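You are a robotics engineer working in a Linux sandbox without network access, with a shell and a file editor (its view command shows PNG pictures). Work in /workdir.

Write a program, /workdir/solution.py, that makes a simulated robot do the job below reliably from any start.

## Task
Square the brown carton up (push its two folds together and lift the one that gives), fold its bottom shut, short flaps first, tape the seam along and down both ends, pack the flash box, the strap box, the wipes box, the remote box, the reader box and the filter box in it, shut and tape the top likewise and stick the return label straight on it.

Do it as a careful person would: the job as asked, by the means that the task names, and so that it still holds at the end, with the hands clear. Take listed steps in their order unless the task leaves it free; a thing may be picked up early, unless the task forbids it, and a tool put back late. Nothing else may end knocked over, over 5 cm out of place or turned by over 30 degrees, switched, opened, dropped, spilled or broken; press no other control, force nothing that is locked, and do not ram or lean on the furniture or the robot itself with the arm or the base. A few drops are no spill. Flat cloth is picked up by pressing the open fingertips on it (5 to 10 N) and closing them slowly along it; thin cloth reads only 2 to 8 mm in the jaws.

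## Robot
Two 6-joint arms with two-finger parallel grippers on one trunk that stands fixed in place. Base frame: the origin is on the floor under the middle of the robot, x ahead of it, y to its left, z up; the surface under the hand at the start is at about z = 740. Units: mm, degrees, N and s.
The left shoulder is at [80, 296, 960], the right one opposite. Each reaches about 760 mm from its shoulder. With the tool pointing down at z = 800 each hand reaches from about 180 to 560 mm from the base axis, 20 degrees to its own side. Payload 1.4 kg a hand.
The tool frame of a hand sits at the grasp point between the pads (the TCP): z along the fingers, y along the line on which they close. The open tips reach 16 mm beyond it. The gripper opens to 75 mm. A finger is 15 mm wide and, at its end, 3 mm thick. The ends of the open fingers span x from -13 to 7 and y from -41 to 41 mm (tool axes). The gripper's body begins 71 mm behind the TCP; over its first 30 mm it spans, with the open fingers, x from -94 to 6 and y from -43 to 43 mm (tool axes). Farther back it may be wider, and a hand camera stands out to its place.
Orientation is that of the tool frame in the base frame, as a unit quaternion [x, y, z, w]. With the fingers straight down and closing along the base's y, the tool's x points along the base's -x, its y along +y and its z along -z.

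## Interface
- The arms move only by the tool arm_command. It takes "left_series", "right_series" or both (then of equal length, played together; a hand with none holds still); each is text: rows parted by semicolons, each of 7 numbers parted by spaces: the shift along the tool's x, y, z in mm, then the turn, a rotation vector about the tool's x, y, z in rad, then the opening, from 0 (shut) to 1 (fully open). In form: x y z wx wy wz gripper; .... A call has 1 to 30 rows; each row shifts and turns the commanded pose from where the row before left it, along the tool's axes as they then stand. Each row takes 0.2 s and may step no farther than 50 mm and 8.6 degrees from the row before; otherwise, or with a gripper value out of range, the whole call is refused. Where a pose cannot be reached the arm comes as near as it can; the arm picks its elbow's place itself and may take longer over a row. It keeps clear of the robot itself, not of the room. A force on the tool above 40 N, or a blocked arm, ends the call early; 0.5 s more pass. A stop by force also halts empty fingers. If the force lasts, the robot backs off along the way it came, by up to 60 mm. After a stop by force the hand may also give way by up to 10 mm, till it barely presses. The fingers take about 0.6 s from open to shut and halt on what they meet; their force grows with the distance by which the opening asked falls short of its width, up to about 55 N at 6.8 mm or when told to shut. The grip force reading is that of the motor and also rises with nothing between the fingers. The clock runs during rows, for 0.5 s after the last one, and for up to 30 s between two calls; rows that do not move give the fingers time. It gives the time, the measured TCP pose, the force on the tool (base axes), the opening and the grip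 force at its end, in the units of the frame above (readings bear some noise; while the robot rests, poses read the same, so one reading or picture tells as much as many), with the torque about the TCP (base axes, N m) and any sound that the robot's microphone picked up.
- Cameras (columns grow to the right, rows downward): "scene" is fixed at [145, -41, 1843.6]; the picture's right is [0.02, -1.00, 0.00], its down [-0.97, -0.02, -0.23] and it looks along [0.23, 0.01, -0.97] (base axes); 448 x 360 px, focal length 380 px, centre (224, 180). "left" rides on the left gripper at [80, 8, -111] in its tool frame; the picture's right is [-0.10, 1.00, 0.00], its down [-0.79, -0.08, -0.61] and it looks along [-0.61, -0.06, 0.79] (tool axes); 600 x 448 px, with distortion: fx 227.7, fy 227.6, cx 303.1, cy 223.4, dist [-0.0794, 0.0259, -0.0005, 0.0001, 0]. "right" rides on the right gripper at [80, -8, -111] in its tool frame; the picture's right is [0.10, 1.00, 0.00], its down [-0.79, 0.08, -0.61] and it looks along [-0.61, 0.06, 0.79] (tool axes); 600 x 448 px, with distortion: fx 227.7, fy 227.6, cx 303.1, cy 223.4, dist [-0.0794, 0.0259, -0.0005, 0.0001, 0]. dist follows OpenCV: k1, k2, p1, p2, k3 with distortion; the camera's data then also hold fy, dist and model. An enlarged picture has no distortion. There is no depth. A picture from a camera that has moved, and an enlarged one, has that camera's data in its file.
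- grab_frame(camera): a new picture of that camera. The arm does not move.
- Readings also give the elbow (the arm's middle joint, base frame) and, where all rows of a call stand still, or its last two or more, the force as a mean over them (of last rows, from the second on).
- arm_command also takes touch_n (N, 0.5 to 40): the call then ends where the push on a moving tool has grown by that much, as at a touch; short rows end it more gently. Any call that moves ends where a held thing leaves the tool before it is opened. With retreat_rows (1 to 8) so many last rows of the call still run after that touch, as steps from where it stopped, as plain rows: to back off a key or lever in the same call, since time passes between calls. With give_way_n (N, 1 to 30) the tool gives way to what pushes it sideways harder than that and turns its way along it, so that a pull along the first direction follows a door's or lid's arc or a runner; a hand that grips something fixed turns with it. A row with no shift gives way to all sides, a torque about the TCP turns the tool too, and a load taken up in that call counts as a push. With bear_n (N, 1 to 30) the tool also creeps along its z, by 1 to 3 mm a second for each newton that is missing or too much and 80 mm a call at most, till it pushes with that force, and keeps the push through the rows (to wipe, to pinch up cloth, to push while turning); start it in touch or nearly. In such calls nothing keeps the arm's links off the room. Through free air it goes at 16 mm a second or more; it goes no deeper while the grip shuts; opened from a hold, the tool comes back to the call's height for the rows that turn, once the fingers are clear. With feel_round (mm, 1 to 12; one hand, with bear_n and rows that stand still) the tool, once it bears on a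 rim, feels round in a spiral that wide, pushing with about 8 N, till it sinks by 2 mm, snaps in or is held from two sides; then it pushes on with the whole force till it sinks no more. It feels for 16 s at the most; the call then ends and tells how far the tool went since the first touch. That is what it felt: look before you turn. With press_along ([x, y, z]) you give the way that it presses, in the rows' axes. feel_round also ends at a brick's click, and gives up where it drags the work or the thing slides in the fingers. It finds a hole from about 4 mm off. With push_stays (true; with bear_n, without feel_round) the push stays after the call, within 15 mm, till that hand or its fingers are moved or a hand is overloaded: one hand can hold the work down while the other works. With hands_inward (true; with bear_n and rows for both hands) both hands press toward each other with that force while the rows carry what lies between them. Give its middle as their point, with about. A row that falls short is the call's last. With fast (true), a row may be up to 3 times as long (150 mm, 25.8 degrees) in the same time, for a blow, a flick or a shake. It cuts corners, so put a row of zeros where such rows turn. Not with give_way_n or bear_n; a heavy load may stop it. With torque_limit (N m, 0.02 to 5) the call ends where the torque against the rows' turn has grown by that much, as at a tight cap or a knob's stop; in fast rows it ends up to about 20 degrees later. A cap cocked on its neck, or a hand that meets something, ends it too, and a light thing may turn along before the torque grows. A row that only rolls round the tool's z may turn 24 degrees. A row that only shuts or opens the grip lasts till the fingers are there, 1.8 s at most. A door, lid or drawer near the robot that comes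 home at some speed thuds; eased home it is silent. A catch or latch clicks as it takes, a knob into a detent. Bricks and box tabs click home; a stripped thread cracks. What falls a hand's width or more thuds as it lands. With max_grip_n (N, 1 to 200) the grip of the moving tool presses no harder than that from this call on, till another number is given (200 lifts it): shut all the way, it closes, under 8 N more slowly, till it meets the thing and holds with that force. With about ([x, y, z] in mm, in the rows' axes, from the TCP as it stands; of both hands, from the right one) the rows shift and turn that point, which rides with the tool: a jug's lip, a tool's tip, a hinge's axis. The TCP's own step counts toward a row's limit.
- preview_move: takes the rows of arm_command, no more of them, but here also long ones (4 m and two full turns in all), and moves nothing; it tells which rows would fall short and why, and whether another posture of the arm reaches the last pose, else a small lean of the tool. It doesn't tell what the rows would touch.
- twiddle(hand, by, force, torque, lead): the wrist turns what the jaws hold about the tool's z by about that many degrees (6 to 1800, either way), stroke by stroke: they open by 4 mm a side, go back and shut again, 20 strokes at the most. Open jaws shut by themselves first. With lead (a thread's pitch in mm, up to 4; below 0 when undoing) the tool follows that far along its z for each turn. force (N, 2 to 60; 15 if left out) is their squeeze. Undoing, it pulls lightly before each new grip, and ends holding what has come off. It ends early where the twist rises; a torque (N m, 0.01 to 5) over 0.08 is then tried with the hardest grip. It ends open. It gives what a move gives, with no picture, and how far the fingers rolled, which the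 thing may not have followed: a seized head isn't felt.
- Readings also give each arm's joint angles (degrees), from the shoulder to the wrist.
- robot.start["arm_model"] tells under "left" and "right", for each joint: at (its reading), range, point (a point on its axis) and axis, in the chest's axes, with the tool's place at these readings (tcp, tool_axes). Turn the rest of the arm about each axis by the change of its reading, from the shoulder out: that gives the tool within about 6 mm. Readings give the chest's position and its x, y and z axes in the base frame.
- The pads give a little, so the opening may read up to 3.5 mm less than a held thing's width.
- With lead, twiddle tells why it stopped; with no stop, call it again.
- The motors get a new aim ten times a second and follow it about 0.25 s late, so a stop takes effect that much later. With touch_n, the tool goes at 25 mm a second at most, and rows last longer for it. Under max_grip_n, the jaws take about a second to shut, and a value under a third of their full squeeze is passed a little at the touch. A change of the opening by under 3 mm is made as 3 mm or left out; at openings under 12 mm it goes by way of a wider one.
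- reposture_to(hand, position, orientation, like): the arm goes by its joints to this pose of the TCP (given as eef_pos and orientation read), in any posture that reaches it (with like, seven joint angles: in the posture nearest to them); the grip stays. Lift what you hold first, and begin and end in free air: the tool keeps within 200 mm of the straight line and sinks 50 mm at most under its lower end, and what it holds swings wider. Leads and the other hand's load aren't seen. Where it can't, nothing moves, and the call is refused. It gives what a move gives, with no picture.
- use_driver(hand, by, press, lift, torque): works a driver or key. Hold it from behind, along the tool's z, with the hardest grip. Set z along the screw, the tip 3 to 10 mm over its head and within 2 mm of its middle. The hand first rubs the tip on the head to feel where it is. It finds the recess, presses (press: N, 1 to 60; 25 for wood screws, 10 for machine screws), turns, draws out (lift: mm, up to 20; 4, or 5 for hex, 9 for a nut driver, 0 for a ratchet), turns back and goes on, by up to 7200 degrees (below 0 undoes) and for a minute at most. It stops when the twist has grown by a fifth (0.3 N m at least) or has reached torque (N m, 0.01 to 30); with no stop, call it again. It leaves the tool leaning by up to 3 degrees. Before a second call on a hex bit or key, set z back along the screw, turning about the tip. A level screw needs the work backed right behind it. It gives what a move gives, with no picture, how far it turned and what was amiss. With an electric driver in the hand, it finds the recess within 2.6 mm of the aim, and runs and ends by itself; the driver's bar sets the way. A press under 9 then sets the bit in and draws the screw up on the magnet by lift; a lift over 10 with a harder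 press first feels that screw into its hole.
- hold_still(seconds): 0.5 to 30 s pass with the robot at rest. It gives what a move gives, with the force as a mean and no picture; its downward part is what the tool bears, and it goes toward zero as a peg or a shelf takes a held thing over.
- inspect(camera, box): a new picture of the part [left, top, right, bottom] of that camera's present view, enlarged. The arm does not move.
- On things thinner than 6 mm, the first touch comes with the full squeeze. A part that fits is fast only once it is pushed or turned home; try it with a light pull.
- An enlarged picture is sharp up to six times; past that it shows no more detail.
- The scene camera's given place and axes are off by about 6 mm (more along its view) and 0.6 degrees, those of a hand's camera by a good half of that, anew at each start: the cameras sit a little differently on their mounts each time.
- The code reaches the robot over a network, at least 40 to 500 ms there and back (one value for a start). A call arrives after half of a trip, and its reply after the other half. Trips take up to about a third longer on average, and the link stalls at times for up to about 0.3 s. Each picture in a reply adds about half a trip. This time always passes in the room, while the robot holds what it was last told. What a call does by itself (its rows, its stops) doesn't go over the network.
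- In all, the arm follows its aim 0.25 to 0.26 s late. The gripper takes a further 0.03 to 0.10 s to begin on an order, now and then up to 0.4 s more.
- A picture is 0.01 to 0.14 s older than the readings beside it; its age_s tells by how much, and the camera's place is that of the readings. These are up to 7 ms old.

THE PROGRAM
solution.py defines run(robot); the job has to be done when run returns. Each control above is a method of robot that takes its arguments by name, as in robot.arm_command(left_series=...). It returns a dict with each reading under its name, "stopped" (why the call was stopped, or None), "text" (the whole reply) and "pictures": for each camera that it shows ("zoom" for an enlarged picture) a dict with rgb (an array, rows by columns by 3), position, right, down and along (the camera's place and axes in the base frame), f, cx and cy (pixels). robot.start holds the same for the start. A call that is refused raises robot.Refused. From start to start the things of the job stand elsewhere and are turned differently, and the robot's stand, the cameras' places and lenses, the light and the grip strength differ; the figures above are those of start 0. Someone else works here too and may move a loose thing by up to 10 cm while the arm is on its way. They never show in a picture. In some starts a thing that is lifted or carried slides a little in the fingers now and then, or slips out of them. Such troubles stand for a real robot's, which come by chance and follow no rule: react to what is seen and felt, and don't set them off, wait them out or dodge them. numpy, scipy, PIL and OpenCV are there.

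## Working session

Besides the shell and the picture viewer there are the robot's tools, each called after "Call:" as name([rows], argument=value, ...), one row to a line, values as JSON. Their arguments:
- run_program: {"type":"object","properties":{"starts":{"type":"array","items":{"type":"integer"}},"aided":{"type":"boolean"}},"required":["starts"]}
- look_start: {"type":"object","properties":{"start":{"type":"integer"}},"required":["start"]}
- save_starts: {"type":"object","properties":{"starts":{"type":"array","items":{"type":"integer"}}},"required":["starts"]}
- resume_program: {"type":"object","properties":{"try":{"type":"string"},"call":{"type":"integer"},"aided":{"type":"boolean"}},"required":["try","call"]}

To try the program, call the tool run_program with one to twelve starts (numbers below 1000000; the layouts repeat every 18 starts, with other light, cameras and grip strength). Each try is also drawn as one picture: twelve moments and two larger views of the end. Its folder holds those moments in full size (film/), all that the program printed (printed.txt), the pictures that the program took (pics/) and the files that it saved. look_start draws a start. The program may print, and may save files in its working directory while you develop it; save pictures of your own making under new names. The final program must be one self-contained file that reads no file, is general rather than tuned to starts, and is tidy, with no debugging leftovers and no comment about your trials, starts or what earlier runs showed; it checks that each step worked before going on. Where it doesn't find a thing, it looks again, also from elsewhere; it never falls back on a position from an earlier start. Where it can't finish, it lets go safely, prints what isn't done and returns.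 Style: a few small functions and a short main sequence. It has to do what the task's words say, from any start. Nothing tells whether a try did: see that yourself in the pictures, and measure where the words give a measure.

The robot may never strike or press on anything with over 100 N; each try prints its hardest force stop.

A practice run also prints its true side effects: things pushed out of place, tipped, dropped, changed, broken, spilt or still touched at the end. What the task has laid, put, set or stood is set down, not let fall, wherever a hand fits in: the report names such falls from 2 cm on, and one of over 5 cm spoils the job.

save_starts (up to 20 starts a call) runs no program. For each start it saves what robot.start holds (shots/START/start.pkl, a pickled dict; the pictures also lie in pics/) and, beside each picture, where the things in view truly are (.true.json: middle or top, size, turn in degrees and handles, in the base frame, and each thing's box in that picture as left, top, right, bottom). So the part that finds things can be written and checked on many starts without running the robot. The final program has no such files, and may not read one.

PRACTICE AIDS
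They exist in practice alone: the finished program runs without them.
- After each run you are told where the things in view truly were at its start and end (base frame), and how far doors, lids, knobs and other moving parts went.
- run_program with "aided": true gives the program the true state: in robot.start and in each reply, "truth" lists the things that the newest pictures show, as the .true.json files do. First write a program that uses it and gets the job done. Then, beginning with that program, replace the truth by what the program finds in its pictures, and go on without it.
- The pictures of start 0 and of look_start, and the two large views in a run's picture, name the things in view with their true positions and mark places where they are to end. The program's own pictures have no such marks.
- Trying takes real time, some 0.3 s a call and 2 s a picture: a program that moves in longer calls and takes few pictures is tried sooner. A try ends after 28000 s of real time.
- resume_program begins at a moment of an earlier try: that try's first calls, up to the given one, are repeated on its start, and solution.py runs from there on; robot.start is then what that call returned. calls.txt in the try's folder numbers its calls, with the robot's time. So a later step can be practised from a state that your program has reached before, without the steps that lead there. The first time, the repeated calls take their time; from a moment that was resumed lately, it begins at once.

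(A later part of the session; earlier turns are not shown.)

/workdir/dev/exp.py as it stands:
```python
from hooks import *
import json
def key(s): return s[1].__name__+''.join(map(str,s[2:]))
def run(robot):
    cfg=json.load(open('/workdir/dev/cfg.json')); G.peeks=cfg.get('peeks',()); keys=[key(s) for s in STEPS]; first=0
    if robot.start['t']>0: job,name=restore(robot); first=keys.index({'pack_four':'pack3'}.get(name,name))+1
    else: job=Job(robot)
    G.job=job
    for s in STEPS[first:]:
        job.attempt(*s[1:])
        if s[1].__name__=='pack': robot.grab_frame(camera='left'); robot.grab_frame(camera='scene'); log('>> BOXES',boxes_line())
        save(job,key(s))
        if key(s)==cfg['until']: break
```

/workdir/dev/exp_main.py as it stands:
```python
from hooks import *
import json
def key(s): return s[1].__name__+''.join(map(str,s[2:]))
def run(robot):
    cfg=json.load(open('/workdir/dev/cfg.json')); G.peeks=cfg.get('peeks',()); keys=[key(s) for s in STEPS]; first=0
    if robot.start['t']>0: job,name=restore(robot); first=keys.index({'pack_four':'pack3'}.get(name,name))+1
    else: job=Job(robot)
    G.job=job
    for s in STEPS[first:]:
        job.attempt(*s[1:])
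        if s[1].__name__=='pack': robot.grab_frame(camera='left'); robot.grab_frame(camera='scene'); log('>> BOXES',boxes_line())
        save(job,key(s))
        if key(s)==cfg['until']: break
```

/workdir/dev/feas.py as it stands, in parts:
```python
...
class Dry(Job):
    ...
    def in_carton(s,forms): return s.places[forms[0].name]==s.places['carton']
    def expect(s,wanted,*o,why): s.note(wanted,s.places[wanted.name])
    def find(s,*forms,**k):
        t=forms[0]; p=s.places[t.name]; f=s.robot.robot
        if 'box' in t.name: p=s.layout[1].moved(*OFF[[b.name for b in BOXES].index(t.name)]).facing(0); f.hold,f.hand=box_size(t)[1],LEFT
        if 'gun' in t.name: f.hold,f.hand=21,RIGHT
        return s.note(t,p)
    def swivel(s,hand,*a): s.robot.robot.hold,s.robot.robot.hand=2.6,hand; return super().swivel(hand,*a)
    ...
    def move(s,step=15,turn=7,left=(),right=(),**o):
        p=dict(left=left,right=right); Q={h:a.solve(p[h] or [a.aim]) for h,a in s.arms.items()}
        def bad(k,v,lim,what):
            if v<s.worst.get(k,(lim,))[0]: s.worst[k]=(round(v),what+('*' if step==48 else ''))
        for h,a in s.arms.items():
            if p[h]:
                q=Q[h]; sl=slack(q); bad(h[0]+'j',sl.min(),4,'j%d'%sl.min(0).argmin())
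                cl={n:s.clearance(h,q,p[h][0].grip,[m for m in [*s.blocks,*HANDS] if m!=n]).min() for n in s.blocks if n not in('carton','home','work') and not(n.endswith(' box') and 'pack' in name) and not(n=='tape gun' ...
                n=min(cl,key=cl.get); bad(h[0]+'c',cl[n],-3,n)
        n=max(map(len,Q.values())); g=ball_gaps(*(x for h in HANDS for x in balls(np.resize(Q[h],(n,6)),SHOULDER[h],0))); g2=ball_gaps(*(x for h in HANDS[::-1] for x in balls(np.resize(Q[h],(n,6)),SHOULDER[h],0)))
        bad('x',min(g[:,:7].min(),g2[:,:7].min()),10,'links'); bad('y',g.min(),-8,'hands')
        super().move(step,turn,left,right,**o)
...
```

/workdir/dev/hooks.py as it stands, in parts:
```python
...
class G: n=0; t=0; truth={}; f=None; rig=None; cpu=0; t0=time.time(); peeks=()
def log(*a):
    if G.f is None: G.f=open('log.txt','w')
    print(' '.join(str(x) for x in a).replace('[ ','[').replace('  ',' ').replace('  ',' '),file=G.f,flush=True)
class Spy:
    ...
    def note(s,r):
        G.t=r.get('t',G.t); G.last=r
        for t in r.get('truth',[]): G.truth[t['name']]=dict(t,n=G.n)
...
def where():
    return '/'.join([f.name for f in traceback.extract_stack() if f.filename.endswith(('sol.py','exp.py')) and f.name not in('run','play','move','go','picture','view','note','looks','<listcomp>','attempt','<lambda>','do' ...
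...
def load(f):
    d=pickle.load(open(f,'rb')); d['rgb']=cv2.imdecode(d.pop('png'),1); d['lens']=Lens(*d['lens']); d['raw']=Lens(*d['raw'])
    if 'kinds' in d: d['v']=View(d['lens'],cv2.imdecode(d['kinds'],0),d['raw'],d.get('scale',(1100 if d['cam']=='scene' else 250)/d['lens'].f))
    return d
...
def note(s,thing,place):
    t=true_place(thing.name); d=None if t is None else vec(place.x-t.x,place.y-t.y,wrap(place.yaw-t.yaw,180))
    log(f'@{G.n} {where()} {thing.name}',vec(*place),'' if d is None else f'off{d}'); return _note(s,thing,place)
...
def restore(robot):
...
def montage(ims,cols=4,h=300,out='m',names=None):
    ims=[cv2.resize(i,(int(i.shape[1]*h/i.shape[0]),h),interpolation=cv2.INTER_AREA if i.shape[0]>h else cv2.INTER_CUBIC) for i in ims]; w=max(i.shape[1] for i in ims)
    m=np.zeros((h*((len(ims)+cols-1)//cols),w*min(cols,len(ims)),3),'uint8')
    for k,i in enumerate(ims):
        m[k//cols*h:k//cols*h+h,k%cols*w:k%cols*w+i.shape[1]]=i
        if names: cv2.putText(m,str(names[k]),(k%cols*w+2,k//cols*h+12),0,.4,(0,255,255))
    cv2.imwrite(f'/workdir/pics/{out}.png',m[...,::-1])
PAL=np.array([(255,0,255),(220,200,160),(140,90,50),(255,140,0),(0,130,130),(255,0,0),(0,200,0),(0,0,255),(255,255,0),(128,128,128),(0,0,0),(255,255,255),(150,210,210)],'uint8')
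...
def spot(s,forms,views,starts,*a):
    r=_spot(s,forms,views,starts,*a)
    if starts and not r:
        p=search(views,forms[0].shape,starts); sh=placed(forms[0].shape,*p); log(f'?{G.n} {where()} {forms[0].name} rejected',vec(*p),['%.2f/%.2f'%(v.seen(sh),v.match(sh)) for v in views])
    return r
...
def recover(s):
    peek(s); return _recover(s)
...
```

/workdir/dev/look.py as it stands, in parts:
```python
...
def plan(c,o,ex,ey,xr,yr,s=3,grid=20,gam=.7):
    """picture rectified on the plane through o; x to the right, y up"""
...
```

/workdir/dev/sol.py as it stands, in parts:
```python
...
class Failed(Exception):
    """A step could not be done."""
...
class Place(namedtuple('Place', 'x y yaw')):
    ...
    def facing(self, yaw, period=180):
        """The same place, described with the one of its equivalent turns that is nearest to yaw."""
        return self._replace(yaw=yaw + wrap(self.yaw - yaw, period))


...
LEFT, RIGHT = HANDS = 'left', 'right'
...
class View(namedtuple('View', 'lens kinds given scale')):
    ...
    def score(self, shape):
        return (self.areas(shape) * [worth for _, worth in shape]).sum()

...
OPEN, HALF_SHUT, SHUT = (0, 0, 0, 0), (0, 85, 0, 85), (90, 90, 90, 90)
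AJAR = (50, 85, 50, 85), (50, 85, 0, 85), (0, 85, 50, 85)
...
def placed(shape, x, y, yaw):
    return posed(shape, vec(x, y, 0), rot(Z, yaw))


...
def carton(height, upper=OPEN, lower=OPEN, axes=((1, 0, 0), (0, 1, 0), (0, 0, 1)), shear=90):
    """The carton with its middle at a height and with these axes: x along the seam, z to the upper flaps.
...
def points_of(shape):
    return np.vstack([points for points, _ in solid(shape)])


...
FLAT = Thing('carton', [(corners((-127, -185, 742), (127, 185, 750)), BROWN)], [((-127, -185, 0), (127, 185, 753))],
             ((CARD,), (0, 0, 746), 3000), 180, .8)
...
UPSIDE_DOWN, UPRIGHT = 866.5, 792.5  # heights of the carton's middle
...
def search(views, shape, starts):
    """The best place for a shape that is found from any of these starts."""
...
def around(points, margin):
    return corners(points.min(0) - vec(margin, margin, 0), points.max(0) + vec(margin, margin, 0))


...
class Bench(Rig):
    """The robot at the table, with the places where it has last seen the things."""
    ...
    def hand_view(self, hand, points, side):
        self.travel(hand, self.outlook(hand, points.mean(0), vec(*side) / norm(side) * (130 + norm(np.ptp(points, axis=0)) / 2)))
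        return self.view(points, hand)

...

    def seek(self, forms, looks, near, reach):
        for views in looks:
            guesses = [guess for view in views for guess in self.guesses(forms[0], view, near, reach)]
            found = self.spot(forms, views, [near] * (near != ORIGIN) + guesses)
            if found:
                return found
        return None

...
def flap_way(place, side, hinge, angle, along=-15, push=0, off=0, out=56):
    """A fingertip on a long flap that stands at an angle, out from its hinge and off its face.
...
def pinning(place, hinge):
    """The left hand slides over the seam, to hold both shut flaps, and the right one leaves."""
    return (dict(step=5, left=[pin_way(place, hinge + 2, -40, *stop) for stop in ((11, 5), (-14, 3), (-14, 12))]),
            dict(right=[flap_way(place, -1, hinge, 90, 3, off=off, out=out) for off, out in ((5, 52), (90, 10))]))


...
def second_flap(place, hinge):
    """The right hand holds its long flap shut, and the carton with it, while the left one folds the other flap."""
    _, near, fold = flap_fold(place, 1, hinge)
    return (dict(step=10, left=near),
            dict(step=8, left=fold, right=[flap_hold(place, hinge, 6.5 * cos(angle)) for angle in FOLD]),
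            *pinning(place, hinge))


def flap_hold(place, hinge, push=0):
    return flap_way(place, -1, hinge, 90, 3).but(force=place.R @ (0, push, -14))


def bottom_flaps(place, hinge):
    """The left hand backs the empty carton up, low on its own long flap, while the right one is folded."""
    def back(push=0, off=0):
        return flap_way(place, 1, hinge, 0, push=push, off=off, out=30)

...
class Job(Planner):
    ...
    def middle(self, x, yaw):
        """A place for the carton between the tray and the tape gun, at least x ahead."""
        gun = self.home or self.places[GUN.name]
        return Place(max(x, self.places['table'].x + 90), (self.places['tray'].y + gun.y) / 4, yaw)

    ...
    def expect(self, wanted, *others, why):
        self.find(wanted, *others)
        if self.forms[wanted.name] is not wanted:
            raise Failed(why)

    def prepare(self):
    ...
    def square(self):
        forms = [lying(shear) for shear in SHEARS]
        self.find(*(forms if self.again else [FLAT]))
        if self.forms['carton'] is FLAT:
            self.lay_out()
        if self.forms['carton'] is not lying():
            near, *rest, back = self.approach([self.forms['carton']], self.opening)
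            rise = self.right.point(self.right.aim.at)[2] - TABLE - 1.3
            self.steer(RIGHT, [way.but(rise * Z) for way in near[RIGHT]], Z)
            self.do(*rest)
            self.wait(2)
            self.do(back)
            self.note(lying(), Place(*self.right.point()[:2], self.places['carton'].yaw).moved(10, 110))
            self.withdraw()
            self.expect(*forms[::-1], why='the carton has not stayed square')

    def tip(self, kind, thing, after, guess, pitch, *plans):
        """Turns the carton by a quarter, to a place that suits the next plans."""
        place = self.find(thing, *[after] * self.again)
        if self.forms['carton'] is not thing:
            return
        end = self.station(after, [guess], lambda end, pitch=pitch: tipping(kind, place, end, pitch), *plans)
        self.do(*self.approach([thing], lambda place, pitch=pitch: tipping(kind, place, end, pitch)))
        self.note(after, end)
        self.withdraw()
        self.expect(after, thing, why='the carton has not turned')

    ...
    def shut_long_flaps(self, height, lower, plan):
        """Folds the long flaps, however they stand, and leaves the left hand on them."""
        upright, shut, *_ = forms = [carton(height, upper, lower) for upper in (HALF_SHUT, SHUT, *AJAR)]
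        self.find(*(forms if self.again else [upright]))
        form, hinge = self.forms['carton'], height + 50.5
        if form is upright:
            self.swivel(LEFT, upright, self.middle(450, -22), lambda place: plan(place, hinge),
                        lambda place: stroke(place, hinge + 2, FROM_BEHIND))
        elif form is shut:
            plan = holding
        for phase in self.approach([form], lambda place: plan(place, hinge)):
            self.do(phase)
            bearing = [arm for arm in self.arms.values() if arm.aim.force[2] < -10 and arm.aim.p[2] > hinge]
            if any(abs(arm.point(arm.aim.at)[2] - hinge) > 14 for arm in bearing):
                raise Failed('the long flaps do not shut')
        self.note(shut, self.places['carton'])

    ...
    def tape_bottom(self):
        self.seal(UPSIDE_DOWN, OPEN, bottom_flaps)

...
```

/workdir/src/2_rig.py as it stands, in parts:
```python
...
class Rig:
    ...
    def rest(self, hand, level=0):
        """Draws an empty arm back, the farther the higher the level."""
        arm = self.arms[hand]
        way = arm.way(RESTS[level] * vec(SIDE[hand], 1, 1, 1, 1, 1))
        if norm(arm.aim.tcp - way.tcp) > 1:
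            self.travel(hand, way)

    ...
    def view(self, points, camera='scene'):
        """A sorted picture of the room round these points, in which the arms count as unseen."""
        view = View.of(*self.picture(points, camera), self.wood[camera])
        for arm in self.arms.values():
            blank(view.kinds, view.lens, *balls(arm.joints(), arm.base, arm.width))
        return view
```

View /workdir/runs/122_start9/film.png

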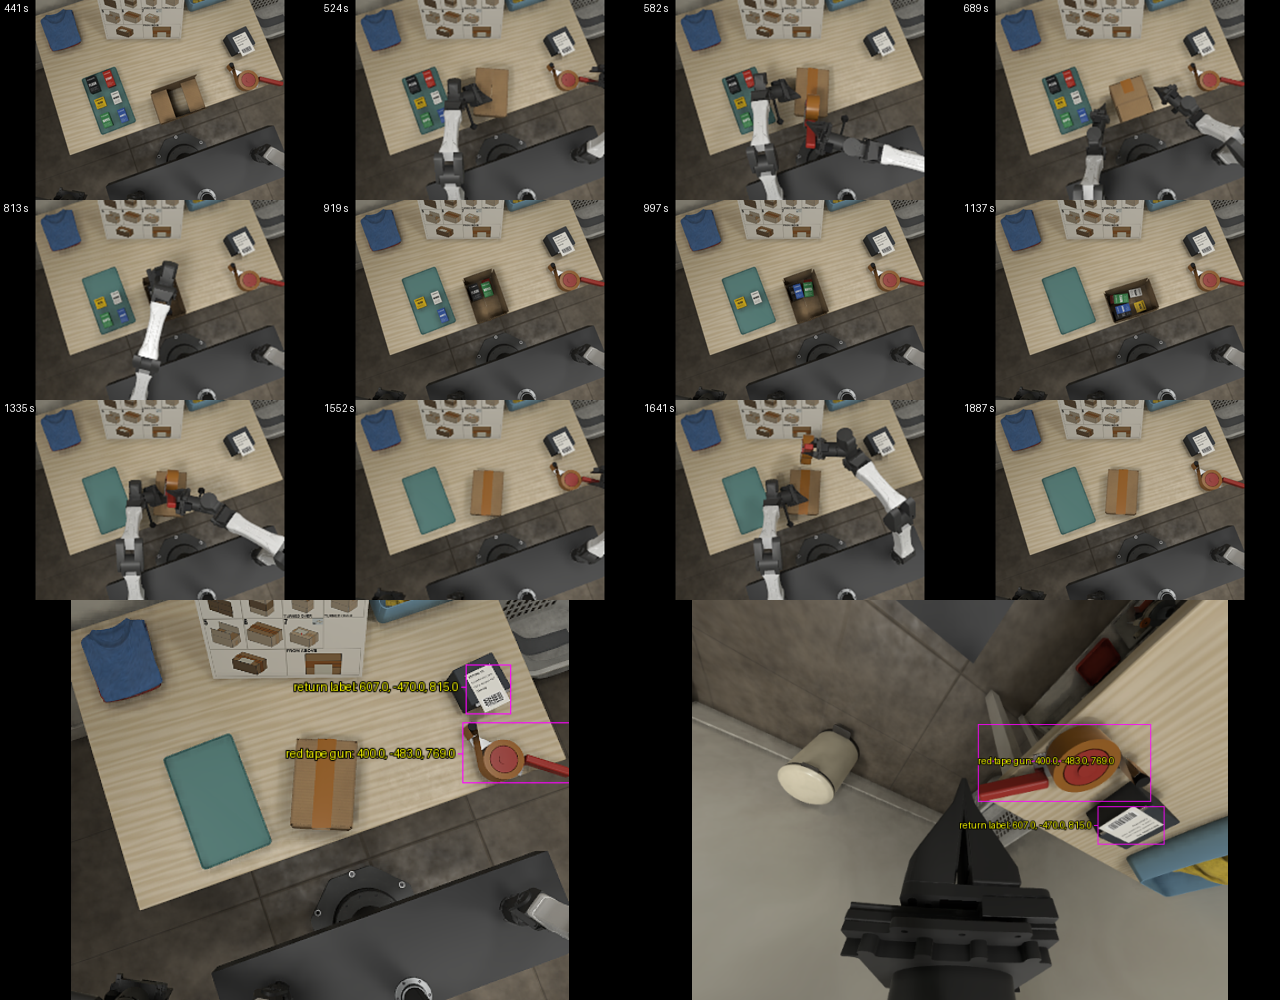

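```bash
cd /workdir/dev; cat ../src/3_see.py | sed -n 60,215p; cat > /tmp/c.py <<'E'
from hooks import *
ims=[];names=[]
for f in sorted(glob.glob('/workdir/runs/1[0-2]*/p0*_scene.pkl')):
    d=pickle.load(open(f,'rb'))
    if 'seal/expect' in d['where'] or d['where'].startswith('expect') and 0:
        d=load(f); ims+=[d['rgb'],PAL[d['v'].kinds]]; names+=[f[14:],'']
print(names); montage(ims[:24],6,200,names=names)
E
PYTHONPATH=.:$PYTHONPATH python3 /tmp/c.py; sed -n '186,196p' ../runs/122_start9/log.txt | cut -c1-200
```

```text
    return (lens.depth(points) > 0) & (abs(points[..., :2] - (580, 50)) < (230, 520)).all(-1)


def wood_tint(rgb, lens):
    """The table's tint in a camera: the commonest one round that of pale wood."""
    tints, middle = tones(rgb)[1][table_pixels(lens)], vec(.09, .18)
    for reach in (.15, .1, .06, .06, .04, .04):
        middle = np.median(tints[norm(tints - middle) < reach], 0)
    return middle


def sort_pixels(rgb, lens, wood):
    """The kind of stuff that each pixel shows."""
    light, tint = tones(rgb)
    known = np.array(TINTS, np.float32)
    kinds = known[norm(tint[..., None, :] - (known[:, 1:] + wood)).argmin(-1), 0].astype(np.uint8)
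    for region in (table_pixels(lens), True):
        levels = np.concatenate([light[region & (kinds == kind)] - shade for kind, shade in SHADES.items()])
        if len(levels) > 10000:
            break
    light = light - np.percentile(levels if len(levels) else light, 65)
    kinds[(kinds == GREY) & (light > -.3)] = WHITE
    kinds[np.isin(kinds, (GREY, WOOD)) & (light < -.8) | np.isin(kinds, (TEAL, PALE)) & (light < -1.5)] = DARK
    return kinds


def blank(kinds, lens, middles, radii):
    """Marks as unseen what may be one of these balls."""
    cover = np.zeros_like(kinds)
    for middle, radius in zip(middles, radii):
        if lens.depth(middle) > radius:
            size = lens.f * (radius / lens.depth(middle) + .012)
            cv2.circle(cover, lens.project(middle).astype(int).tolist(), int(size), 1, -1)
    kinds[(cover > 0) & np.isin(kinds, (GREY, DARK, WHITE))] = UNSEEN


def paint(own, also=(), either=()):
    """What each kind of pixel counts for a part that covers it."""
    worth = np.full(len(KINDS), -1.)
    worth[[UNSEEN, *either]], worth[list(also)], worth[list(own)] = 0, .4, 1
    return worth


def solid(shape):
    """The parts of a shape that stand for stuff, and not for empty room round it."""
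    return [(points, worth) for points, worth in shape if worth.max() > 0]


def halo(low, high, kinds):
    """A part for room that has to be empty of these kinds."""
    return corners(low, high), paint([], either=set(KINDS) - set(kinds))


def posed(shape, p, R):
    return [(p + points @ R.T, worth) for points, worth in shape]


class View(namedtuple('View', 'lens kinds given scale')):
    """A sorted picture. A shape is a list of convex parts (points, paint), of which the later ones hide the earlier."""

    @staticmethod
    def of(rgb, lens, given, scale, wood):
        return View(lens, sort_pixels(rgb, lens, wood), given, scale)

    def drawn(self, shape):
        canvas = np.zeros_like(self.kinds)
        for number, (points, _) in enumerate(shape, 1):
            outline = cv2.convexHull((16 * self.lens.project(points) - 8).astype(np.int32))
            cv2.fillConvexPoly(canvas, outline, number, shift=4)
        return canvas

    def areas(self, shape):
        """The area, in square mm, of each kind of stuff that each part covers."""
        bins = [len(shape) + 1, len(KINDS)]
        counts = cv2.calcHist([self.drawn(shape), self.kinds], [0, 1], None, bins, [0, bins[0], 0, bins[1]])[1:]
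        return counts * self.scale ** 2

    def score(self, shape):
        return (self.areas(shape) * [worth for _, worth in shape]).sum()

    def match(self, shape):
        """How well the visible part of a shape agrees with the picture, from -1 to 1."""
        return self.score(shape) / (self.areas(solid(shape))[:, 1:].sum() + 20)

    def seen(self, shape):
        """The share of a shape that is neither hidden nor outside the picture."""
        lens, shape = self.lens, solid(shape)
        wide = self._replace(lens=lens._replace(f=lens.f / 4, centre=(lens.centre + 1.5 * lens.size) / 4))
        return min(((self.drawn(shape) > 0) & (self.kinds > 0)).sum() / (16 * (wide.drawn(shape) > 0).sum() + 1), 1)

    def marks(self, shape, pose, reach):
        """Rows of a point on a shape's outline, the pixel near it that shows this edge, and the edge's normal."""
        canvas, rows = self.drawn(posed(shape, *pose)), []
        for points, worth in shape:
            pixels = self.lens.project(pose[0] + points @ pose[1].T)
            ring = cv2.convexHull(pixels.astype(np.float32), returnPoints=False)[:, 0]
            for a, b in zip(ring, np.roll(ring, -1)):
                count, line = int(min(norm(points[b] - points[a]) / 2.5, 6) + .5), pixels[b] - pixels[a]
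                for u in (np.arange(count) + .5) / max(count, 1):
                    at, normal = points[a] + u * (points[b] - points[a]), vec(line[1], -line[0]) / (norm(line) + 1e-9)
                    pixel = self.edge(pose[0] + pose[1] @ at, normal, worth, reach, canvas)
                    rows += [] if pixel is None else [(*at, *pixel, *normal)]
        return np.array(rows)

    def edge(self, point, normal, worth, reach, canvas):
        """The pixel within reach of a point, along the normal, where a part ends against a light ground."""
        span = int(reach * self.lens.f / max(self.lens.depth(point), 60)) + 4
        pixels = self.lens.project(point) + np.arange(-span, span, .5)[:, None] * normal
        if self.lens.depth(point) < 60 or (pixels < 0).any() or (pixels >= self.lens.size).any():
            return None
        column, row = pixels.astype(int).T
        kinds = self.kinds[row, column]
        inside, outside = worth[kinds] == 1, (worth[kinds] < 0) & (kinds != DARK) & (kinds != GREY)
        gain = np.cumsum(1. * inside - outside)
        best = np.flatnonzero(gain == gain.max())
        k = int(best.mean())
        if canvas[row[2 * span + 6], column[2 * span + 6]] or np.ptp(best) > 4 or not 5 < k < len(gain) - 6:
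            return None
        clean = inside[max(k - 10, 0):k - 1].mean() > .8 and outside[k + 2:k + 12].mean() > .8
        return pixels[k] + normal / 4 if clean else None

    def blobs(self, kinds, height, least):
        """Where the patches of these kinds lie that are larger than least, if they are at this height."""
        _, _, stats, middles = cv2.connectedComponentsWithStats(np.isin(self.kinds, kinds).astype(np.uint8))
        points = self.lens.lift(middles[1:] + .5, height)
        areas = stats[1:, cv2.CC_STAT_AREA] * (norm(points - self.lens.position) / self.lens.f) ** 2
        return [points[k] for k in np.argsort(-areas) if areas[k] > least and REGION.distance(points[k]) < 0]


REGION = Block(ORIGIN, (160, -800, 0), (720, 800, 2000))


def climb(worth, start, steps, halvings=4):
    """Seeks the numbers for which worth is greatest, by steps that grow ever shorter."""
    x, moves = vec(*start), np.diag(vec(*steps))
    best = worth(x)
    for _ in range(halvings + 1):
        for _ in range(12):
            before = x
            for move in (*moves, *-moves, None):
                trial = x + (x - before if move is None else move)
                if (value := worth(trial)) > best:
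                    x, best = trial, value
            if x is before:
                break
        moves = moves / 2
    return x


def fit(views, model, start, steps, halvings=4, spread=np.inf):
    """The model's numbers that agree best with the views; spread tells how far they should stray from start."""
    def worth(x):
        shape = model(*x)
        return sum(view.score(shape) for view in views) - 30 * (((x - start) / spread) ** 2).sum()

    return climb(worth, start, steps, halvings)
['106_start11/p0707_scene.pkl', '', '108_start0/p0303_scene.pkl', '', '108_start0/p0661_scene.pkl', '', '110_start1/p0326_scene.pkl', '', '110_start1/p0663_scene.pkl', '', '121_start9/p0328_scene.pkl', '', '122_start9/p0716_scene.pkl', '', '122_start9/p0786_scene.pkl', '', '122_start9/p0856_scene.pkl', '', '122_start9/p0926_scene.pkl', '']
GRASP@709 tape gun [-0. 0. 1.5] [0. 0.8 -0. ] true-was [11. 4.9 -3.6] true-now [11.1 5.2 -4.5] tilt 1 age 0
#710 t=1384.8 seal/lay_gun/lay r p[383.4 -527.8 749.8] e[-0.3 -5.8 1.4] F[-0.9 -0.1 -2.8] w21.8 q[-48 44 98 36 -17 72] 
#711 t=1385.7 seal/lay_gun/lay r p[383. -528.2 748.5] e[-0.6 -6.2 3.1] F[-0.9 -0.6 4.1] w21.8 q[-49 44 98 36 -17 72] 
#712 t=1386.8 seal/lay_gun/lay r p[383.7 -527.9 748.5] e[0. -5.9 3.1] F[-0.5 0.6 2.1] w59.8 q[-48 44 98 36 -17 72] 
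#713 t=1389.2 seal/lay_gun/lay r p[375.5 -532. 816. ] e[-1.5 0.1 -9.4] F[-0.8 1.1 0.3] w59.8 q[-50 37 93 50 -17 71] 
@713 seal/lay_gun/lay tape gun [355.6 -565.1 56.9] off[-9.4 -0.1 0.9]
#714 t=1393.0 withdraw/rest/travel r p[180.9 -495.9 964.2] e[3.4 -1.9 -3.9] F[0.8 -0.6 0.1] w0.0 q[-60 -8 111 66 -3 -2] 
@716 seal/expect/find carton [472.8 -10. -24.5] in[482. -8. 748.] -24.0
FAIL expect:1596 < seal:1735 < tape_top:1840 < attempt:1849 the tape does not hold
>> in[482. -8. 748.] -24.0
@718 seal/shut_long_flaps/find carton [472.3 -10.5 -24. ] in[482. -8. 748.] -24.0
```

View /workdir/pics/m.png

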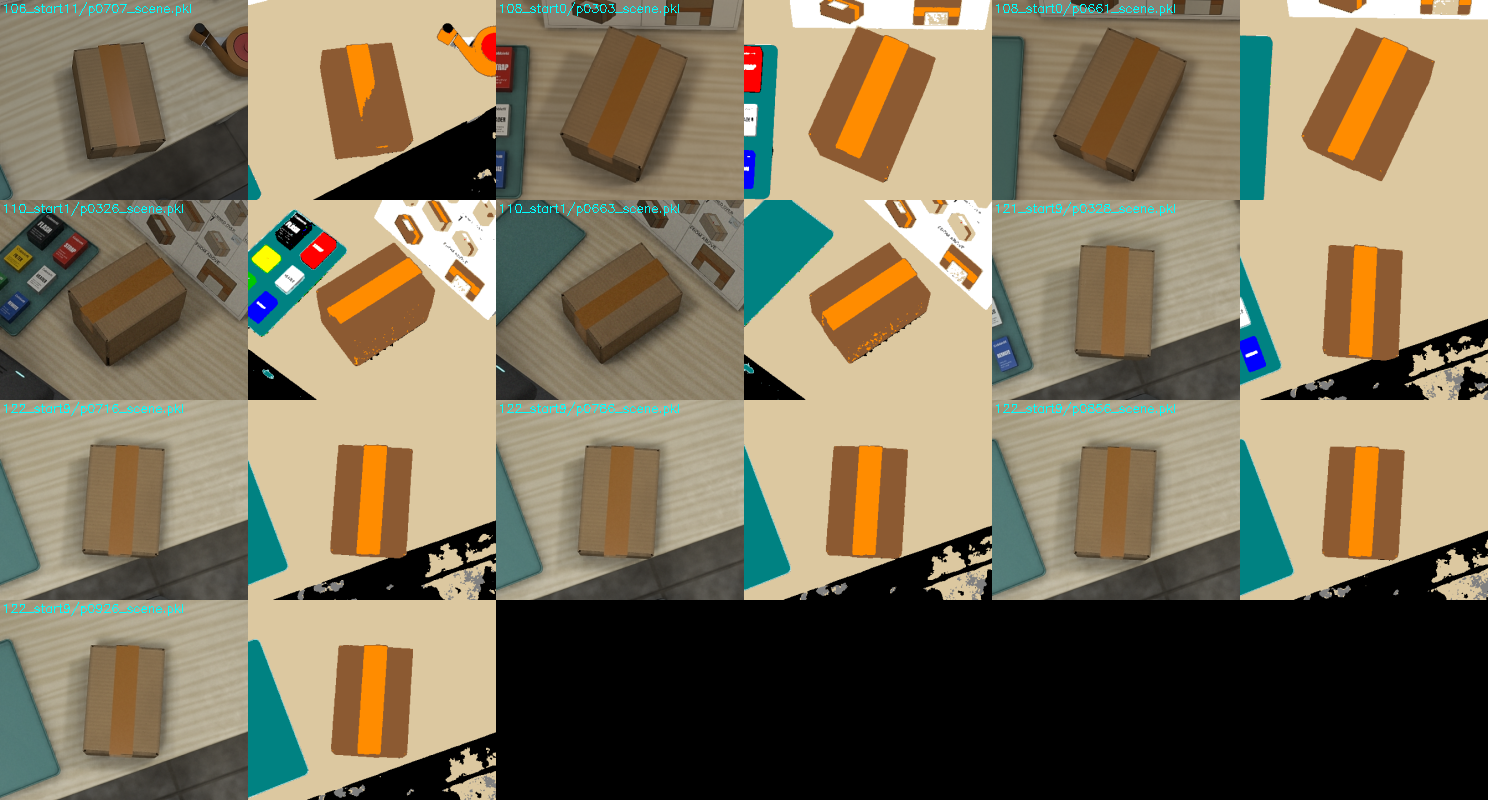

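```bash
cd /workdir; tools/ed <<'E'
sub(('''    def seek(self, forms, looks, near, reach):
''','''    def examine(self, *forms):
        """Tells which of these forms a thing has, with the help of a look from the side."""
        place = self.find(*forms)
        points = around(np.vstack([points_of(placed(form.shape, *place)) for form in forms]), 20)
        views = [self.view(points), self.hand_view(RIGHT, points, (-.8, -.5, .6))]
        self.rest(RIGHT, 1)
        form, found = self.spot(forms, views, [place], .3) or (self.forms[forms[0].name], place)
        self.note(form, found.facing(place.yaw, form.period))
        return form

    def seek(self, forms, looks, near, reach):
'''),
('''        if self.forms[wanted.name] is not wanted:
            raise Failed(why)
''','''        if self.forms[wanted.name] is not wanted and self.examine(wanted, *others) is not wanted:
            raise Failed(why)

    def form(self, usual, *others):
        """Looks at a thing before a step: it has its usual form at the first go, and any of these later on."""
        if self.again:
            return self.examine(usual, *others)
        self.find(usual)
        return usual
'''),
('''        self.find(*(forms if self.again else [FLAT]))
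        if self.forms['carton'] is FLAT:
''','''        if self.form(*forms) is FLAT:
'''),
('''        place = self.find(thing, *[after] * self.again)
        if self.forms['carton'] is not thing:
            return
''','''        if self.form(thing, after) is not thing:
            return
        place = self.places['carton']
'''),
('''        self.find(*(forms if self.again else [upright]))
        form, hinge = self.forms['carton'], height + 50.5
''','''        form, hinge = self.form(*forms), height + 50.5
'''))
E
cat >> dev/hooks.py <<'E'
def spot2(s,forms,views,starts,*a):
    if len(forms)>1 and starts and forms[0].name=='carton':
        log(f'%{G.n} {where()} scores',[[int(v.score(placed(f.shape,*p))) for v in views] for f in forms for p in [search(views,f.shape,starts)]])
    return spot(s,forms,views,starts,*a)
Bench.spot=spot2
E
cat > dev/exp.py <<'E'
from hooks import *
def run(robot):
    job,name=restore(robot); G.job=job
    job.shut_long_flaps(UPSIDE_DOWN,OPEN,bottom_flaps)
    job.recover(); job.again=True
    job.tape_bottom()
    job.examine(carton(UPSIDE_DOWN,SHUT,OPEN),carton(UPSIDE_DOWN,AJAR[0],OPEN))
E
sed -i 's/    def expect(s,wanted/    def examine(s,*f): return f[0]\n&/' dev/feas.py
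```

```text
(no output)
```

Call:
resume_program(try="111_start9", call=243, aided=true)

```text
start 9: the program ran to its end; ended at 574 s after 66 calls; force stops 1, the hardest at 40 N; side effects: rt carton is still touched; rt carton front bottom is still touched; picture: runs/123_start9/film.png
truly, at the start (base frame, mm): brown carton middle [542.0, 69.0, 742.0], turned -105.0 degrees; flash box middle [675.0, 360.0, 764.0], turned -88.0 degrees; brown carton inside top [499.0, 81.0, 818.0], turned -105.0 degrees; strap box middle [678.0, 270.0, 760.0], turned -88.0 degrees; wipes box middle [470.0, 352.0, 758.0], turned -88.0 degrees; remote box middle [465.0, 262.0, 757.0], turned -88.0 degrees; reader box middle [568.0, 266.0, 755.0], turned -88.0 degrees; filter box middle [570.0, 356.0, 754.0], turned -88.0 degrees; return label middle [607.0, -470.0, 815.0], turned -84.0 degrees; brown carton back bottom flap middle [418.0, -53.0, 751.0], turned to 0.0 degrees (shut 90.0, open 0.0); brown carton right bottom flap middle [412.0, -87.0, 744.0], turned to -0.0 degrees (shut 90.0, open 0.0); brown carton back wall middle [503.0, -76.0, 751.0], turned to 178.0 degrees (shut 90.0, open 0.0); brown carton front bottom flap middle [457.0, 92.0, 742.0], turned to 0.0 degrees (shut 90.0, open 0.0); brown carton left bottom flap middle [469.0, 125.0, 748.0], turned to 0.0 degrees (shut 90.0, open 0.0); brown carton back top flap middle [589.0, -99.0, 751.0], turned to 0.0 degrees (shut 90.0, open 0.0); brown carton left wall middle [551.0, 103.0, 748.0], turned to 2.0 degrees (shut 90.0, open 0.0)
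truly, at the end (base frame, mm): brown carton middle [452.0, -60.0, 866.0], turned -23.0 degrees; flash box middle [675.0, 360.0, 764.0], turned -88.0 degrees; brown carton inside top [482.0, 11.0, 911.0], turned -23.0 degrees; strap box middle [678.0, 270.0, 760.0], turned -88.0 degrees; wipes box middle [470.0, 352.0, 758.0], turned -88.0 degrees; remote box middle [465.0, 262.0, 757.0], turned -88.0 degrees; reader box middle [568.0, 266.0, 755.0], turned -88.0 degrees; filter box middle [570.0, 356.0, 754.0], turned -88.0 degrees; return label middle [607.0, -470.0, 815.0], turned -84.0 degrees; brown carton front bottom flap middle [467.0, -25.0, 922.0], turned to 82.5 degrees (shut 90.0, open 0.0); brown carton back bottom flap middle [502.0, 53.0, 941.0], turned to 51.5 degrees (shut 90.0, open 0.0); brown carton left bottom flap middle [415.0, 38.0, 914.0], turned to 89.3 degrees (shut 90.0, open 0.0); brown carton back wall middle [514.0, 81.0, 866.0], turned to 91.1 degrees (shut 90.0, open 0.0); brown carton right bottom flap middle [551.0, -17.0, 914.0], turned to 89.1 degrees (shut 90.0, open 0.0); brown carton left wall middle [380.0, 54.0, 866.0], turned to 88.9 degrees (shut 90.0, open 0.0); brown carton front top flap middle [453.0, -59.0, 778.0], turned to 0.8 degrees (shut 90.0, open 0.0)
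truly, parts that move: brown carton back bottom flap turns from 90 (shut) to 0 (open) degrees: 0 at the start, -2 to 90.3 on the way, 51.5 at the end; brown carton right bottom flap turns from 90 (shut) to 0 (open) degrees: -0 at the start, -0 to 90.4 on the way, 89.1 at the end; brown carton back wall turns from 90 (shut) to 0 (open) degrees: 178 at the start, 91.1 to 178 on the way, 91.1 at the end; brown carton front bottom flap turns from 90 (shut) to 0 (open) degrees: 0 at the start, 0 to 90.4 on the way, 82.5 at the end; brown carton left bottom flap turns from 90 (shut) to 0 (open) degrees: 0 at the start, 0 to 90.3 on the way, 89.3 at the end; brown carton back top flap turns from 90 (shut) to 0 (open) degrees: 0 at the start, 0 to 3.9 on the way, 1.9 at the end; brown carton left wall turns from 90 (shut) to 0 (open) degrees: 2 at the start, 2 to 88.9 on the way, 88.9 at the end; brown carton right wall turns from 90 (shut) to 0 (open) degrees: 88.5 at the start, 87.4 to 88.9 on the way, 88.7 at the end
```

```bash
cd /workdir; tail -28 runs/123_start9/log.txt | cut -c1-260
```

```text
#280 t=514.6 shut_long_flaps l p[441.1 0.6 920.4] e[9.1 5.1 1.4] F[1.3 0.9 13.4] w0.0 q[-19 36 91 22 53 -36] 
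#281 t=517.8 shut_long_flaps r p[454.5 -65.8 1004.2] e[0.6 0.9 -4.3] F[0. -0.6 -1.3] w62.4 q[18 17 85 49 -18 43] 
@281 shut_long_flaps carton [474.3 -6. -21.3] 
>> bbf=90 btf=4 fbf=90 lbf=90 lw=89 rbf=90 in[482. -6. 911.] -21.0
#283 t=519.9 recover l p[442.7 -3.5 936.7] e[2.3 -4.1 19.2] F[0.5 0. 3.9] w9.6 q[-18 35 90 22 56 -37] 
#284 t=522.4 recover l p[441. 22.6 1036.5] e[1.3 0.7 -4. ] F[-1. 0.1 -0.9] w9.9 q[-16 30 72 51 55 -32] 
#285 t=526.3 withdraw/rest/travel l p[174. 495. 973.8] e[5.4 3.4 0.4] F[0.4 1.8 1.2] w0.0 q[60 -7 109 71 0 -2] 
#286 t=530.1 withdraw/rest/travel r p[178.2 -493.2 966.9] e[0.7 0.8 -1.2] F[-0.4 -0.7 0.1] w0.0 q[-61 -8 111 67 -3 -2] 
%288 form/examine/find scores [[28037], [35199], [35616], [32956], [32847]]
@288 form/examine/find carton [471.8 2. -24. ] bbf=52 fbf=53 lbf=88 lw=89 rbf=88 in[480. 4. 911.] -23.0
#290 t=538.3 examine/hand_view/travel r p[282.1 -83.6 998.7] e[-0.8 -0.1 0.8] F[0. -0.3 -0.5] w74.9 q[58 -21 124 34 14 -25] 
#293 t=545.0 examine/rest/travel r p[176.5 -492.5 967.9] e[-1. 1.4 -0.1] F[1.3 0. -0.4] w0.0 q[-61 -9 111 67 -3 -3] 
%293 shut_long_flaps/form/examine scores [[27834, 73029], [35022, 68036], [35397, 83160], [31714, 78691], [32573, 75124]]
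@293 shut_long_flaps/form/examine carton [472.8 1. -24. ] 
@295 shut_long_flaps/approach/find carton [471.8 2. -23.8] bbf=52 fbf=53 lbf=88 lw=89 rbf=88 in[480. 4. 911.] -23.0
#296 t=551.3 approach/hover/travel l p[505.9 113.5 1032.7] e[1.3 -0.2 0.7] F[-2.4 0.1 -1.7] w0.0 q[-14 29 58 61 19 -13] 
#297 t=555.2 approach/hover/travel r p[411.1 -99.6 1033. ] e[-0.3 -2. 1. ] F[-1.9 0.1 -1.2] w62.4 q[16 4 94 52 -18 44] 
@301 shut_long_flaps/approach/find carton [470.8 2. -22.8] bbf=52 fbf=53 lbf=88 lw=89 rbf=88 in[480. 4. 911.] -23.0
#302 t=559.0 seal/shut_long_flaps/approach l p[503.8 114.1 1029.7] e[2.2 -0.2 -2.3] F[-2.5 0.5 -1.2] w0.0 q[-14 29 59 61 18 -14] 
#302 t=559.0 seal/shut_long_flaps/approach r p[411.3 -99. 1033. ] e[-0.9 -0.4 1. ] F[0.1 0.2 -0.5] w62.4 q[16 5 93 53 -18 42] 
#303 t=564.1 seal/shut_long_flaps/approach l p[489.3 82.4 944.8] e[2.3 3.2 -2.2] F[0.6 -0.5 0.4] w0.0 q[-19 26 83 38 16 -18] 
#303 t=564.1 seal/shut_long_flaps/approach r p[424.9 -65.4 974.2] e[-2. -1.8 1.2] F[-1.4 -0.9 -1.7] w62.4 q[20 10 101 39 -17 46] 
#308 t=571.6 tape_bottom/seal/shut_long_flaps l p[488.1 77.5 947. ] e[1.9 0.1 0. ] F[1.3 -0.4 0.6] w0.0 q[-20 25 84 37 16 -18] 
#308 t=571.6 tape_bottom/seal/shut_long_flaps r p[449.6 -11.9 947.4] e[-16.5 4.8 28.9] F[-2.6 -2.3 17.5] w61.9 q[25 21 94 34 -17 51] 
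#309 t=573.4 tape_bottom/seal/shut_long_flaps l p[492.7 88.4 944. ] e[-0. -0. 0.] F[-0.3 0.1 -0.5] w0.0 q[-18 25 84 38 16 -17] stopped in row 3 (right hand): the force on the tool passed its limit 
#309 t=573.4 tape_bottom/seal/shut_long_flaps r p[438.9 -35.6 912.2] e[0. -0. -0.] F[-1. -0.1 2.5] w62.4 q[25 23 95 32 -18 51] stopped in row 3 (right hand): the force on the tool passed its limit 
FAIL do:1482 < shut_long_flaps:1730 < seal:1739 < tape_bottom:1834 a hand was stopped
EXC do:1482 < do:129 < shut_long_flaps:1730 < seal:1739 < tape_bottom:1834 sol.Failed: a hand was stopped
```

```bash
cd /workdir; tools/ed <<'E'
sub(("AJAR = (50, 85, 50, 85), (50, 85, 0, 85), (0, 85, 50, 85)","AJAR = (50, 85, 50, 85), (0, 85, 50, 85)"))
fn('flap_fold','''def flap_pushes(start):
    """The angles of a fold with the push that each takes. A flap that has sprung back to start gives more easily."""
    return [(angle, np.interp(angle, (start, 90), (0, 6.5)) if start else 6.5) for angle in FOLD]


def flap_fold(place, side, hinge, start=0):
    """Ways that hover beside a long flap, come up to it and fold it shut."""
    def way(angle, **more):
        return flap_way(place, side, hinge, angle, np.interp(angle, (45, 80), (-15, -15 - 18 * side)), **more)

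    fold = [way(angle, push=push, out=np.interp(angle, (15, 60), (58, 58 + 3 * side)))
            for angle, push in flap_pushes(start)]
    return [way(0, off=40, out=115)], [way(0, off=22), way(0, off=2)], fold
''')
fn('second_flap','''def second_flap(place, hinge, start):
    """The right hand holds its long flap shut, and the carton with it, while the left one folds the other flap."""
    _, near, fold = flap_fold(place, 1, hinge, start)
    hold = [flap_hold(place, hinge, push * cos(angle)) for angle, push in flap_pushes(start)]
    return dict(step=10, left=near), dict(step=8, left=fold, right=hold), *pinning(place, hinge)
''')
sub(("def bottom_flaps(place, hinge):","def bottom_flaps(place, hinge, left, right):"),
("    hover, near, fold = flap_fold(place, -1, hinge)\n    return (dict(left=flap_fold","    hover, near, fold = flap_fold(place, -1, hinge, right)\n    return (dict(left=flap_fold"),
("left=[back(6.5 * cos(angle)) for angle in FOLD]","left=[back(push * cos(angle)) for angle, push in flap_pushes(right)]"),
("right=[flap_hold(place, hinge)]),\n            *second_flap(place, hinge))","right=[flap_hold(place, hinge)]),\n            *second_flap(place, hinge, left))"),
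("def top_flaps(place, hinge):","def top_flaps(place, hinge, left, right):"),
("""    (hover, near, fold), (beside,) = flap_fold(place, -1, hinge), flap_fold(place, 1, hinge)[0]
""","""    if right:
        return bottom_flaps(place, hinge, left, right)
    (hover, near, fold), (beside,) = flap_fold(place, -1, hinge), flap_fold(place, 1, hinge)[0]
"""),
("beside.but(25 * Z), beside]),\n            *second_flap(place, hinge))","beside.but(25 * Z), beside]),\n            *second_flap(place, hinge, left))"),
("def holding(place, hinge):","def holding(place, hinge, *_):"),
('''        upright, shut, *_ = forms = [carton(height, upper, lower) for upper in (HALF_SHUT, SHUT, *AJAR)]
        form, hinge = self.form(*forms), height + 50.5
        if form is upright:
            self.swivel(LEFT, upright, self.middle(450, -22), lambda place: plan(place, hinge),
''','''        stands, hinge = (HALF_SHUT, SHUT, *AJAR), height + 50.5
        upright, shut, *_ = forms = [carton(height, upper, lower) for upper in stands]
        form = self.form(*forms)
        left, _, right, _ = next(stand for stand, each in zip(stands, forms) if each is form)
        if form is upright:
            self.swivel(LEFT, upright, self.middle(450, -22), lambda place: plan(place, hinge, 0, 0),
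'''),
("lambda place: plan(place, hinge)):","lambda place: plan(place, hinge, left, right)):"))
E
```

```text
(no output)
```

Call:
resume_program(try="111_start9", call=243, aided=true)

```text
start 9: the program ran to its end; ended at 706 s after 123 calls; force stops 0; side effects: none; picture: runs/124_start9/film.png
truly, at the start (base frame, mm): brown carton middle [542.0, 69.0, 742.0], turned -105.0 degrees; flash box middle [675.0, 360.0, 764.0], turned -88.0 degrees; brown carton inside top [499.0, 81.0, 818.0], turned -105.0 degrees; strap box middle [678.0, 270.0, 760.0], turned -88.0 degrees; wipes box middle [470.0, 352.0, 758.0], turned -88.0 degrees; remote box middle [465.0, 262.0, 757.0], turned -88.0 degrees; reader box middle [568.0, 266.0, 755.0], turned -88.0 degrees; filter box middle [570.0, 356.0, 754.0], turned -88.0 degrees; return label middle [607.0, -470.0, 815.0], turned -84.0 degrees; brown carton back bottom flap middle [418.0, -53.0, 751.0], turned to 0.0 degrees (shut 90.0, open 0.0); brown carton right bottom flap middle [412.0, -87.0, 744.0], turned to -0.0 degrees (shut 90.0, open 0.0); brown carton back wall middle [503.0, -76.0, 751.0], turned to 178.0 degrees (shut 90.0, open 0.0); brown carton front bottom flap middle [457.0, 92.0, 742.0], turned to 0.0 degrees (shut 90.0, open 0.0); brown carton left bottom flap middle [469.0, 125.0, 748.0], turned to 0.0 degrees (shut 90.0, open 0.0); brown carton back top flap middle [589.0, -99.0, 751.0], turned to 0.0 degrees (shut 90.0, open 0.0); brown carton left wall middle [551.0, 103.0, 748.0], turned to 2.0 degrees (shut 90.0, open 0.0)
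truly, at the end (base frame, mm): brown carton middle [455.0, -68.0, 866.0], turned -22.0 degrees; flash box middle [675.0, 360.0, 764.0], turned -88.0 degrees; brown carton inside top [483.0, 4.0, 911.0], turned -22.0 degrees; strap box middle [678.0, 270.0, 760.0], turned -88.0 degrees; wipes box middle [470.0, 352.0, 758.0], turned -88.0 degrees; remote box middle [465.0, 262.0, 757.0], turned -88.0 degrees; reader box middle [568.0, 266.0, 755.0], turned -88.0 degrees; filter box middle [570.0, 356.0, 754.0], turned -88.0 degrees; return label middle [607.0, -470.0, 815.0], turned -84.0 degrees; red tape gun middle [406.0, -470.0, 769.0], turned 56.0 degrees
truly, parts that move: brown carton back bottom flap turns from 90 (shut) to 0 (open) degrees: 0 at the start, -2 to 90.4 on the way, 90.3 at the end; brown carton right bottom flap turns from 90 (shut) to 0 (open) degrees: -0 at the start, -0 to 91.3 on the way, 90.4 at the end; brown carton back wall turns from 90 (shut) to 0 (open) degrees: 178 at the start, 90.3 to 178 on the way, 90.4 at the end; brown carton front bottom flap turns from 90 (shut) to 0 (open) degrees: 0 at the start, 0 to 90.4 on the way, 90.3 at the end; brown carton left bottom flap turns from 90 (shut) to 0 (open) degrees: 0 at the start, 0 to 91.4 on the way, 90.4 at the end; brown carton back top flap turns from 90 (shut) to 0 (open) degrees: 0 at the start, 0 to 4.6 on the way, 1.8 at the end; brown carton left wall turns from 90 (shut) to 0 (open) degrees: 2 at the start, 2 to 89.8 on the way, 89.8 at the end; brown carton right wall turns from 90 (shut) to 0 (open) degrees: 88.5 at the start, 87.4 to 89.8 on the way, 89.8 at the end
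```

```bash
cd /workdir; cp dev/exp_main.py dev/exp.py; cd dev; python3 feas.py 15 | cut -c1-250; grep -n "pack\|take" /tmp/dry/log.txt | grep -A7 "wipes" | cut -c1-150 | head -12
```

```text
15 t920 cpu22 turn_gun 504,-322,-80; square 413,40,1; shut_bottom 284,91,-86 !x:7,links; tape_bottom 450,23,-22; pack2 400,23,0 !lc:-17,table; shift 403,22,24
246:@139 pack/take/approach wipes box [284.6 419.5 -2. ] 
248:@140 pack/take/approach wipes box [284.6 419.5 -2. ] 
249:#141 t=437.2 pack/take/approach l p[276.1 421.9 834. ] e[-3.7 2.2 2. ] F[0. 0. 0.] w71.49975 q[30 -2 136 33 7 31] 
250:#142 t=439.4 pack/take/approach l p[286.6 421.9 753.9] e[-4. 2.7 2. ] F[0. 0. 0.] w71.49975 q[28 14 142 11 7 29] 
251:#143 t=440.4 pack/take l p[286.6 421.9 753.9] e[-4. 2.7 2. ] F[0. 0. 0.] w48.0 q[28 14 142 11 7 29] 
252:#144 t=443.0 pack/take l p[277.8 422.7 845.4] e[-2. 3.1 3.4] F[0. 0. 0.] w48.0 q[30 -3 135 36 7 31] 
253:#145 t=447.0 pack/hover/travel l p[449.2 24.3 974.7] e[0.9 1.3 3.8] F[0. 0. 0.] w48.0 q[-39 31 63 62 -18 -36] 
254:@145 pack carton [400. 23. 0.] 
255:#146 t=448.0 pack l p[449.2 24.3 974.7] e[0.9 1.3 3.8] F[0. 0. 0.] w48.0 q[-39 31 63 62 -18 -36] 
```

```bash
cd /workdir/dev; sed -i "s/n=min(cl,key=cl.get); bad(h\[0\]+'c',cl\[n\],-3,n)/n=min(cl,key=cl.get); bad(h[0]+'c',cl[n],-3,n+'#%d'%G.n)/" feas.py; UNTIL=pack2 python3 feas.py 15 | cut -c1-250; tail -14 /tmp/dry/log.txt | cut -c1-150
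```

```text
15 t463 cpu14 turn_gun 504,-322,-80; square 413,40,1; shut_bottom 284,91,-86 !x:7,links; tape_bottom 450,23,-22
@139 pack/take/approach wipes box [284.6 419.5 -2. ] 
#140 t=436.2 approach/hover/travel l p[276.1 421.9 834. ] e[-3.7 2.2 2. ] F[0. 0. 0.] w71.49975 q[30 -2 136 33 7 31] 
@140 pack/take/approach wipes box [284.6 419.5 -2. ] 
#141 t=437.2 pack/take/approach l p[276.1 421.9 834. ] e[-3.7 2.2 2. ] F[0. 0. 0.] w71.49975 q[30 -2 136 33 7 31] 
#142 t=439.4 pack/take/approach l p[286.6 421.9 753.9] e[-4. 2.7 2. ] F[0. 0. 0.] w71.49975 q[28 14 142 11 7 29] 
#143 t=440.4 pack/take l p[286.6 421.9 753.9] e[-4. 2.7 2. ] F[0. 0. 0.] w48.0 q[28 14 142 11 7 29] 
#144 t=443.0 pack/take l p[277.8 422.7 845.4] e[-2. 3.1 3.4] F[0. 0. 0.] w48.0 q[30 -3 135 36 7 31] 
#145 t=447.0 pack/hover/travel l p[449.2 24.3 974.7] e[0.9 1.3 3.8] F[0. 0. 0.] w48.0 q[-39 31 63 62 -18 -36] 
@145 pack carton [400. 23. 0.] 
#146 t=448.0 pack l p[449.2 24.3 974.7] e[0.9 1.3 3.8] F[0. 0. 0.] w48.0 q[-39 31 63 62 -18 -36] 
#147 t=453.2 pack l p[456.7 -15.9 806.3] e[1.8 0.3 4.3] F[0. 0. 0.] w48.0 q[-38 39 92 20 -6 -40] 
#149 t=454.7 pack l p[453.1 -13. 801.2] e[-1.7 3.2 -0.8] F[0. 0. 0.] w56.000249999999994 q[-38 39 92 20 -7 -40] 
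#150 t=458.5 pack l p[447.1 25.4 970.4] e[-1.2 2.4 -0.6] F[0. 0. 0.] w56.000249999999994 q[-39 32 64 62 -17 -36] 
#151 t=462.9 withdraw/rest/travel l p[166.8 492.1 971.7] e[-3.5 1.1 2.8] F[0. 0. 0.] w48.0 q[61 -8 110 72 0 0] 
```

```bash
cd /workdir/dev; UNTIL=pack3 python3 feas.py 15 | cut -c1-250; head -12 /tmp/dry/log.txt | grep "^@" | cut -c1-100
```

```text
15 t493 cpu14 turn_gun 504,-322,-80; square 413,40,1; shut_bottom 284,91,-86 !x:7,links; tape_bottom 450,23,-22; pack2 400,23,0 !lc:-17,table#141
@0 prepare table [165. 34. 0.] 
@0 prepare tray [383. 372. -2.] 
@0 prepare carton [379.3 32.9 -9. ] 
@0 prepare tape gun [300. -280. 10.] 
@0 prepare label feeder [363. -448. 9.] 
@0 prepare leaflet [655. 55. 13.] 
@0 prepare tray [383. 372. -2.] 
@0 prepare tape gun [300. -280. 10.] 
@0 prepare label feeder [363. -448. 9.] 
@0 prepare carton [379.3 32.9 -9. ] 
@0 prepare flash box [489.5 412.3 -2. ] 
@0 prepare strap box [486.3 322.4 -2. ] 
```

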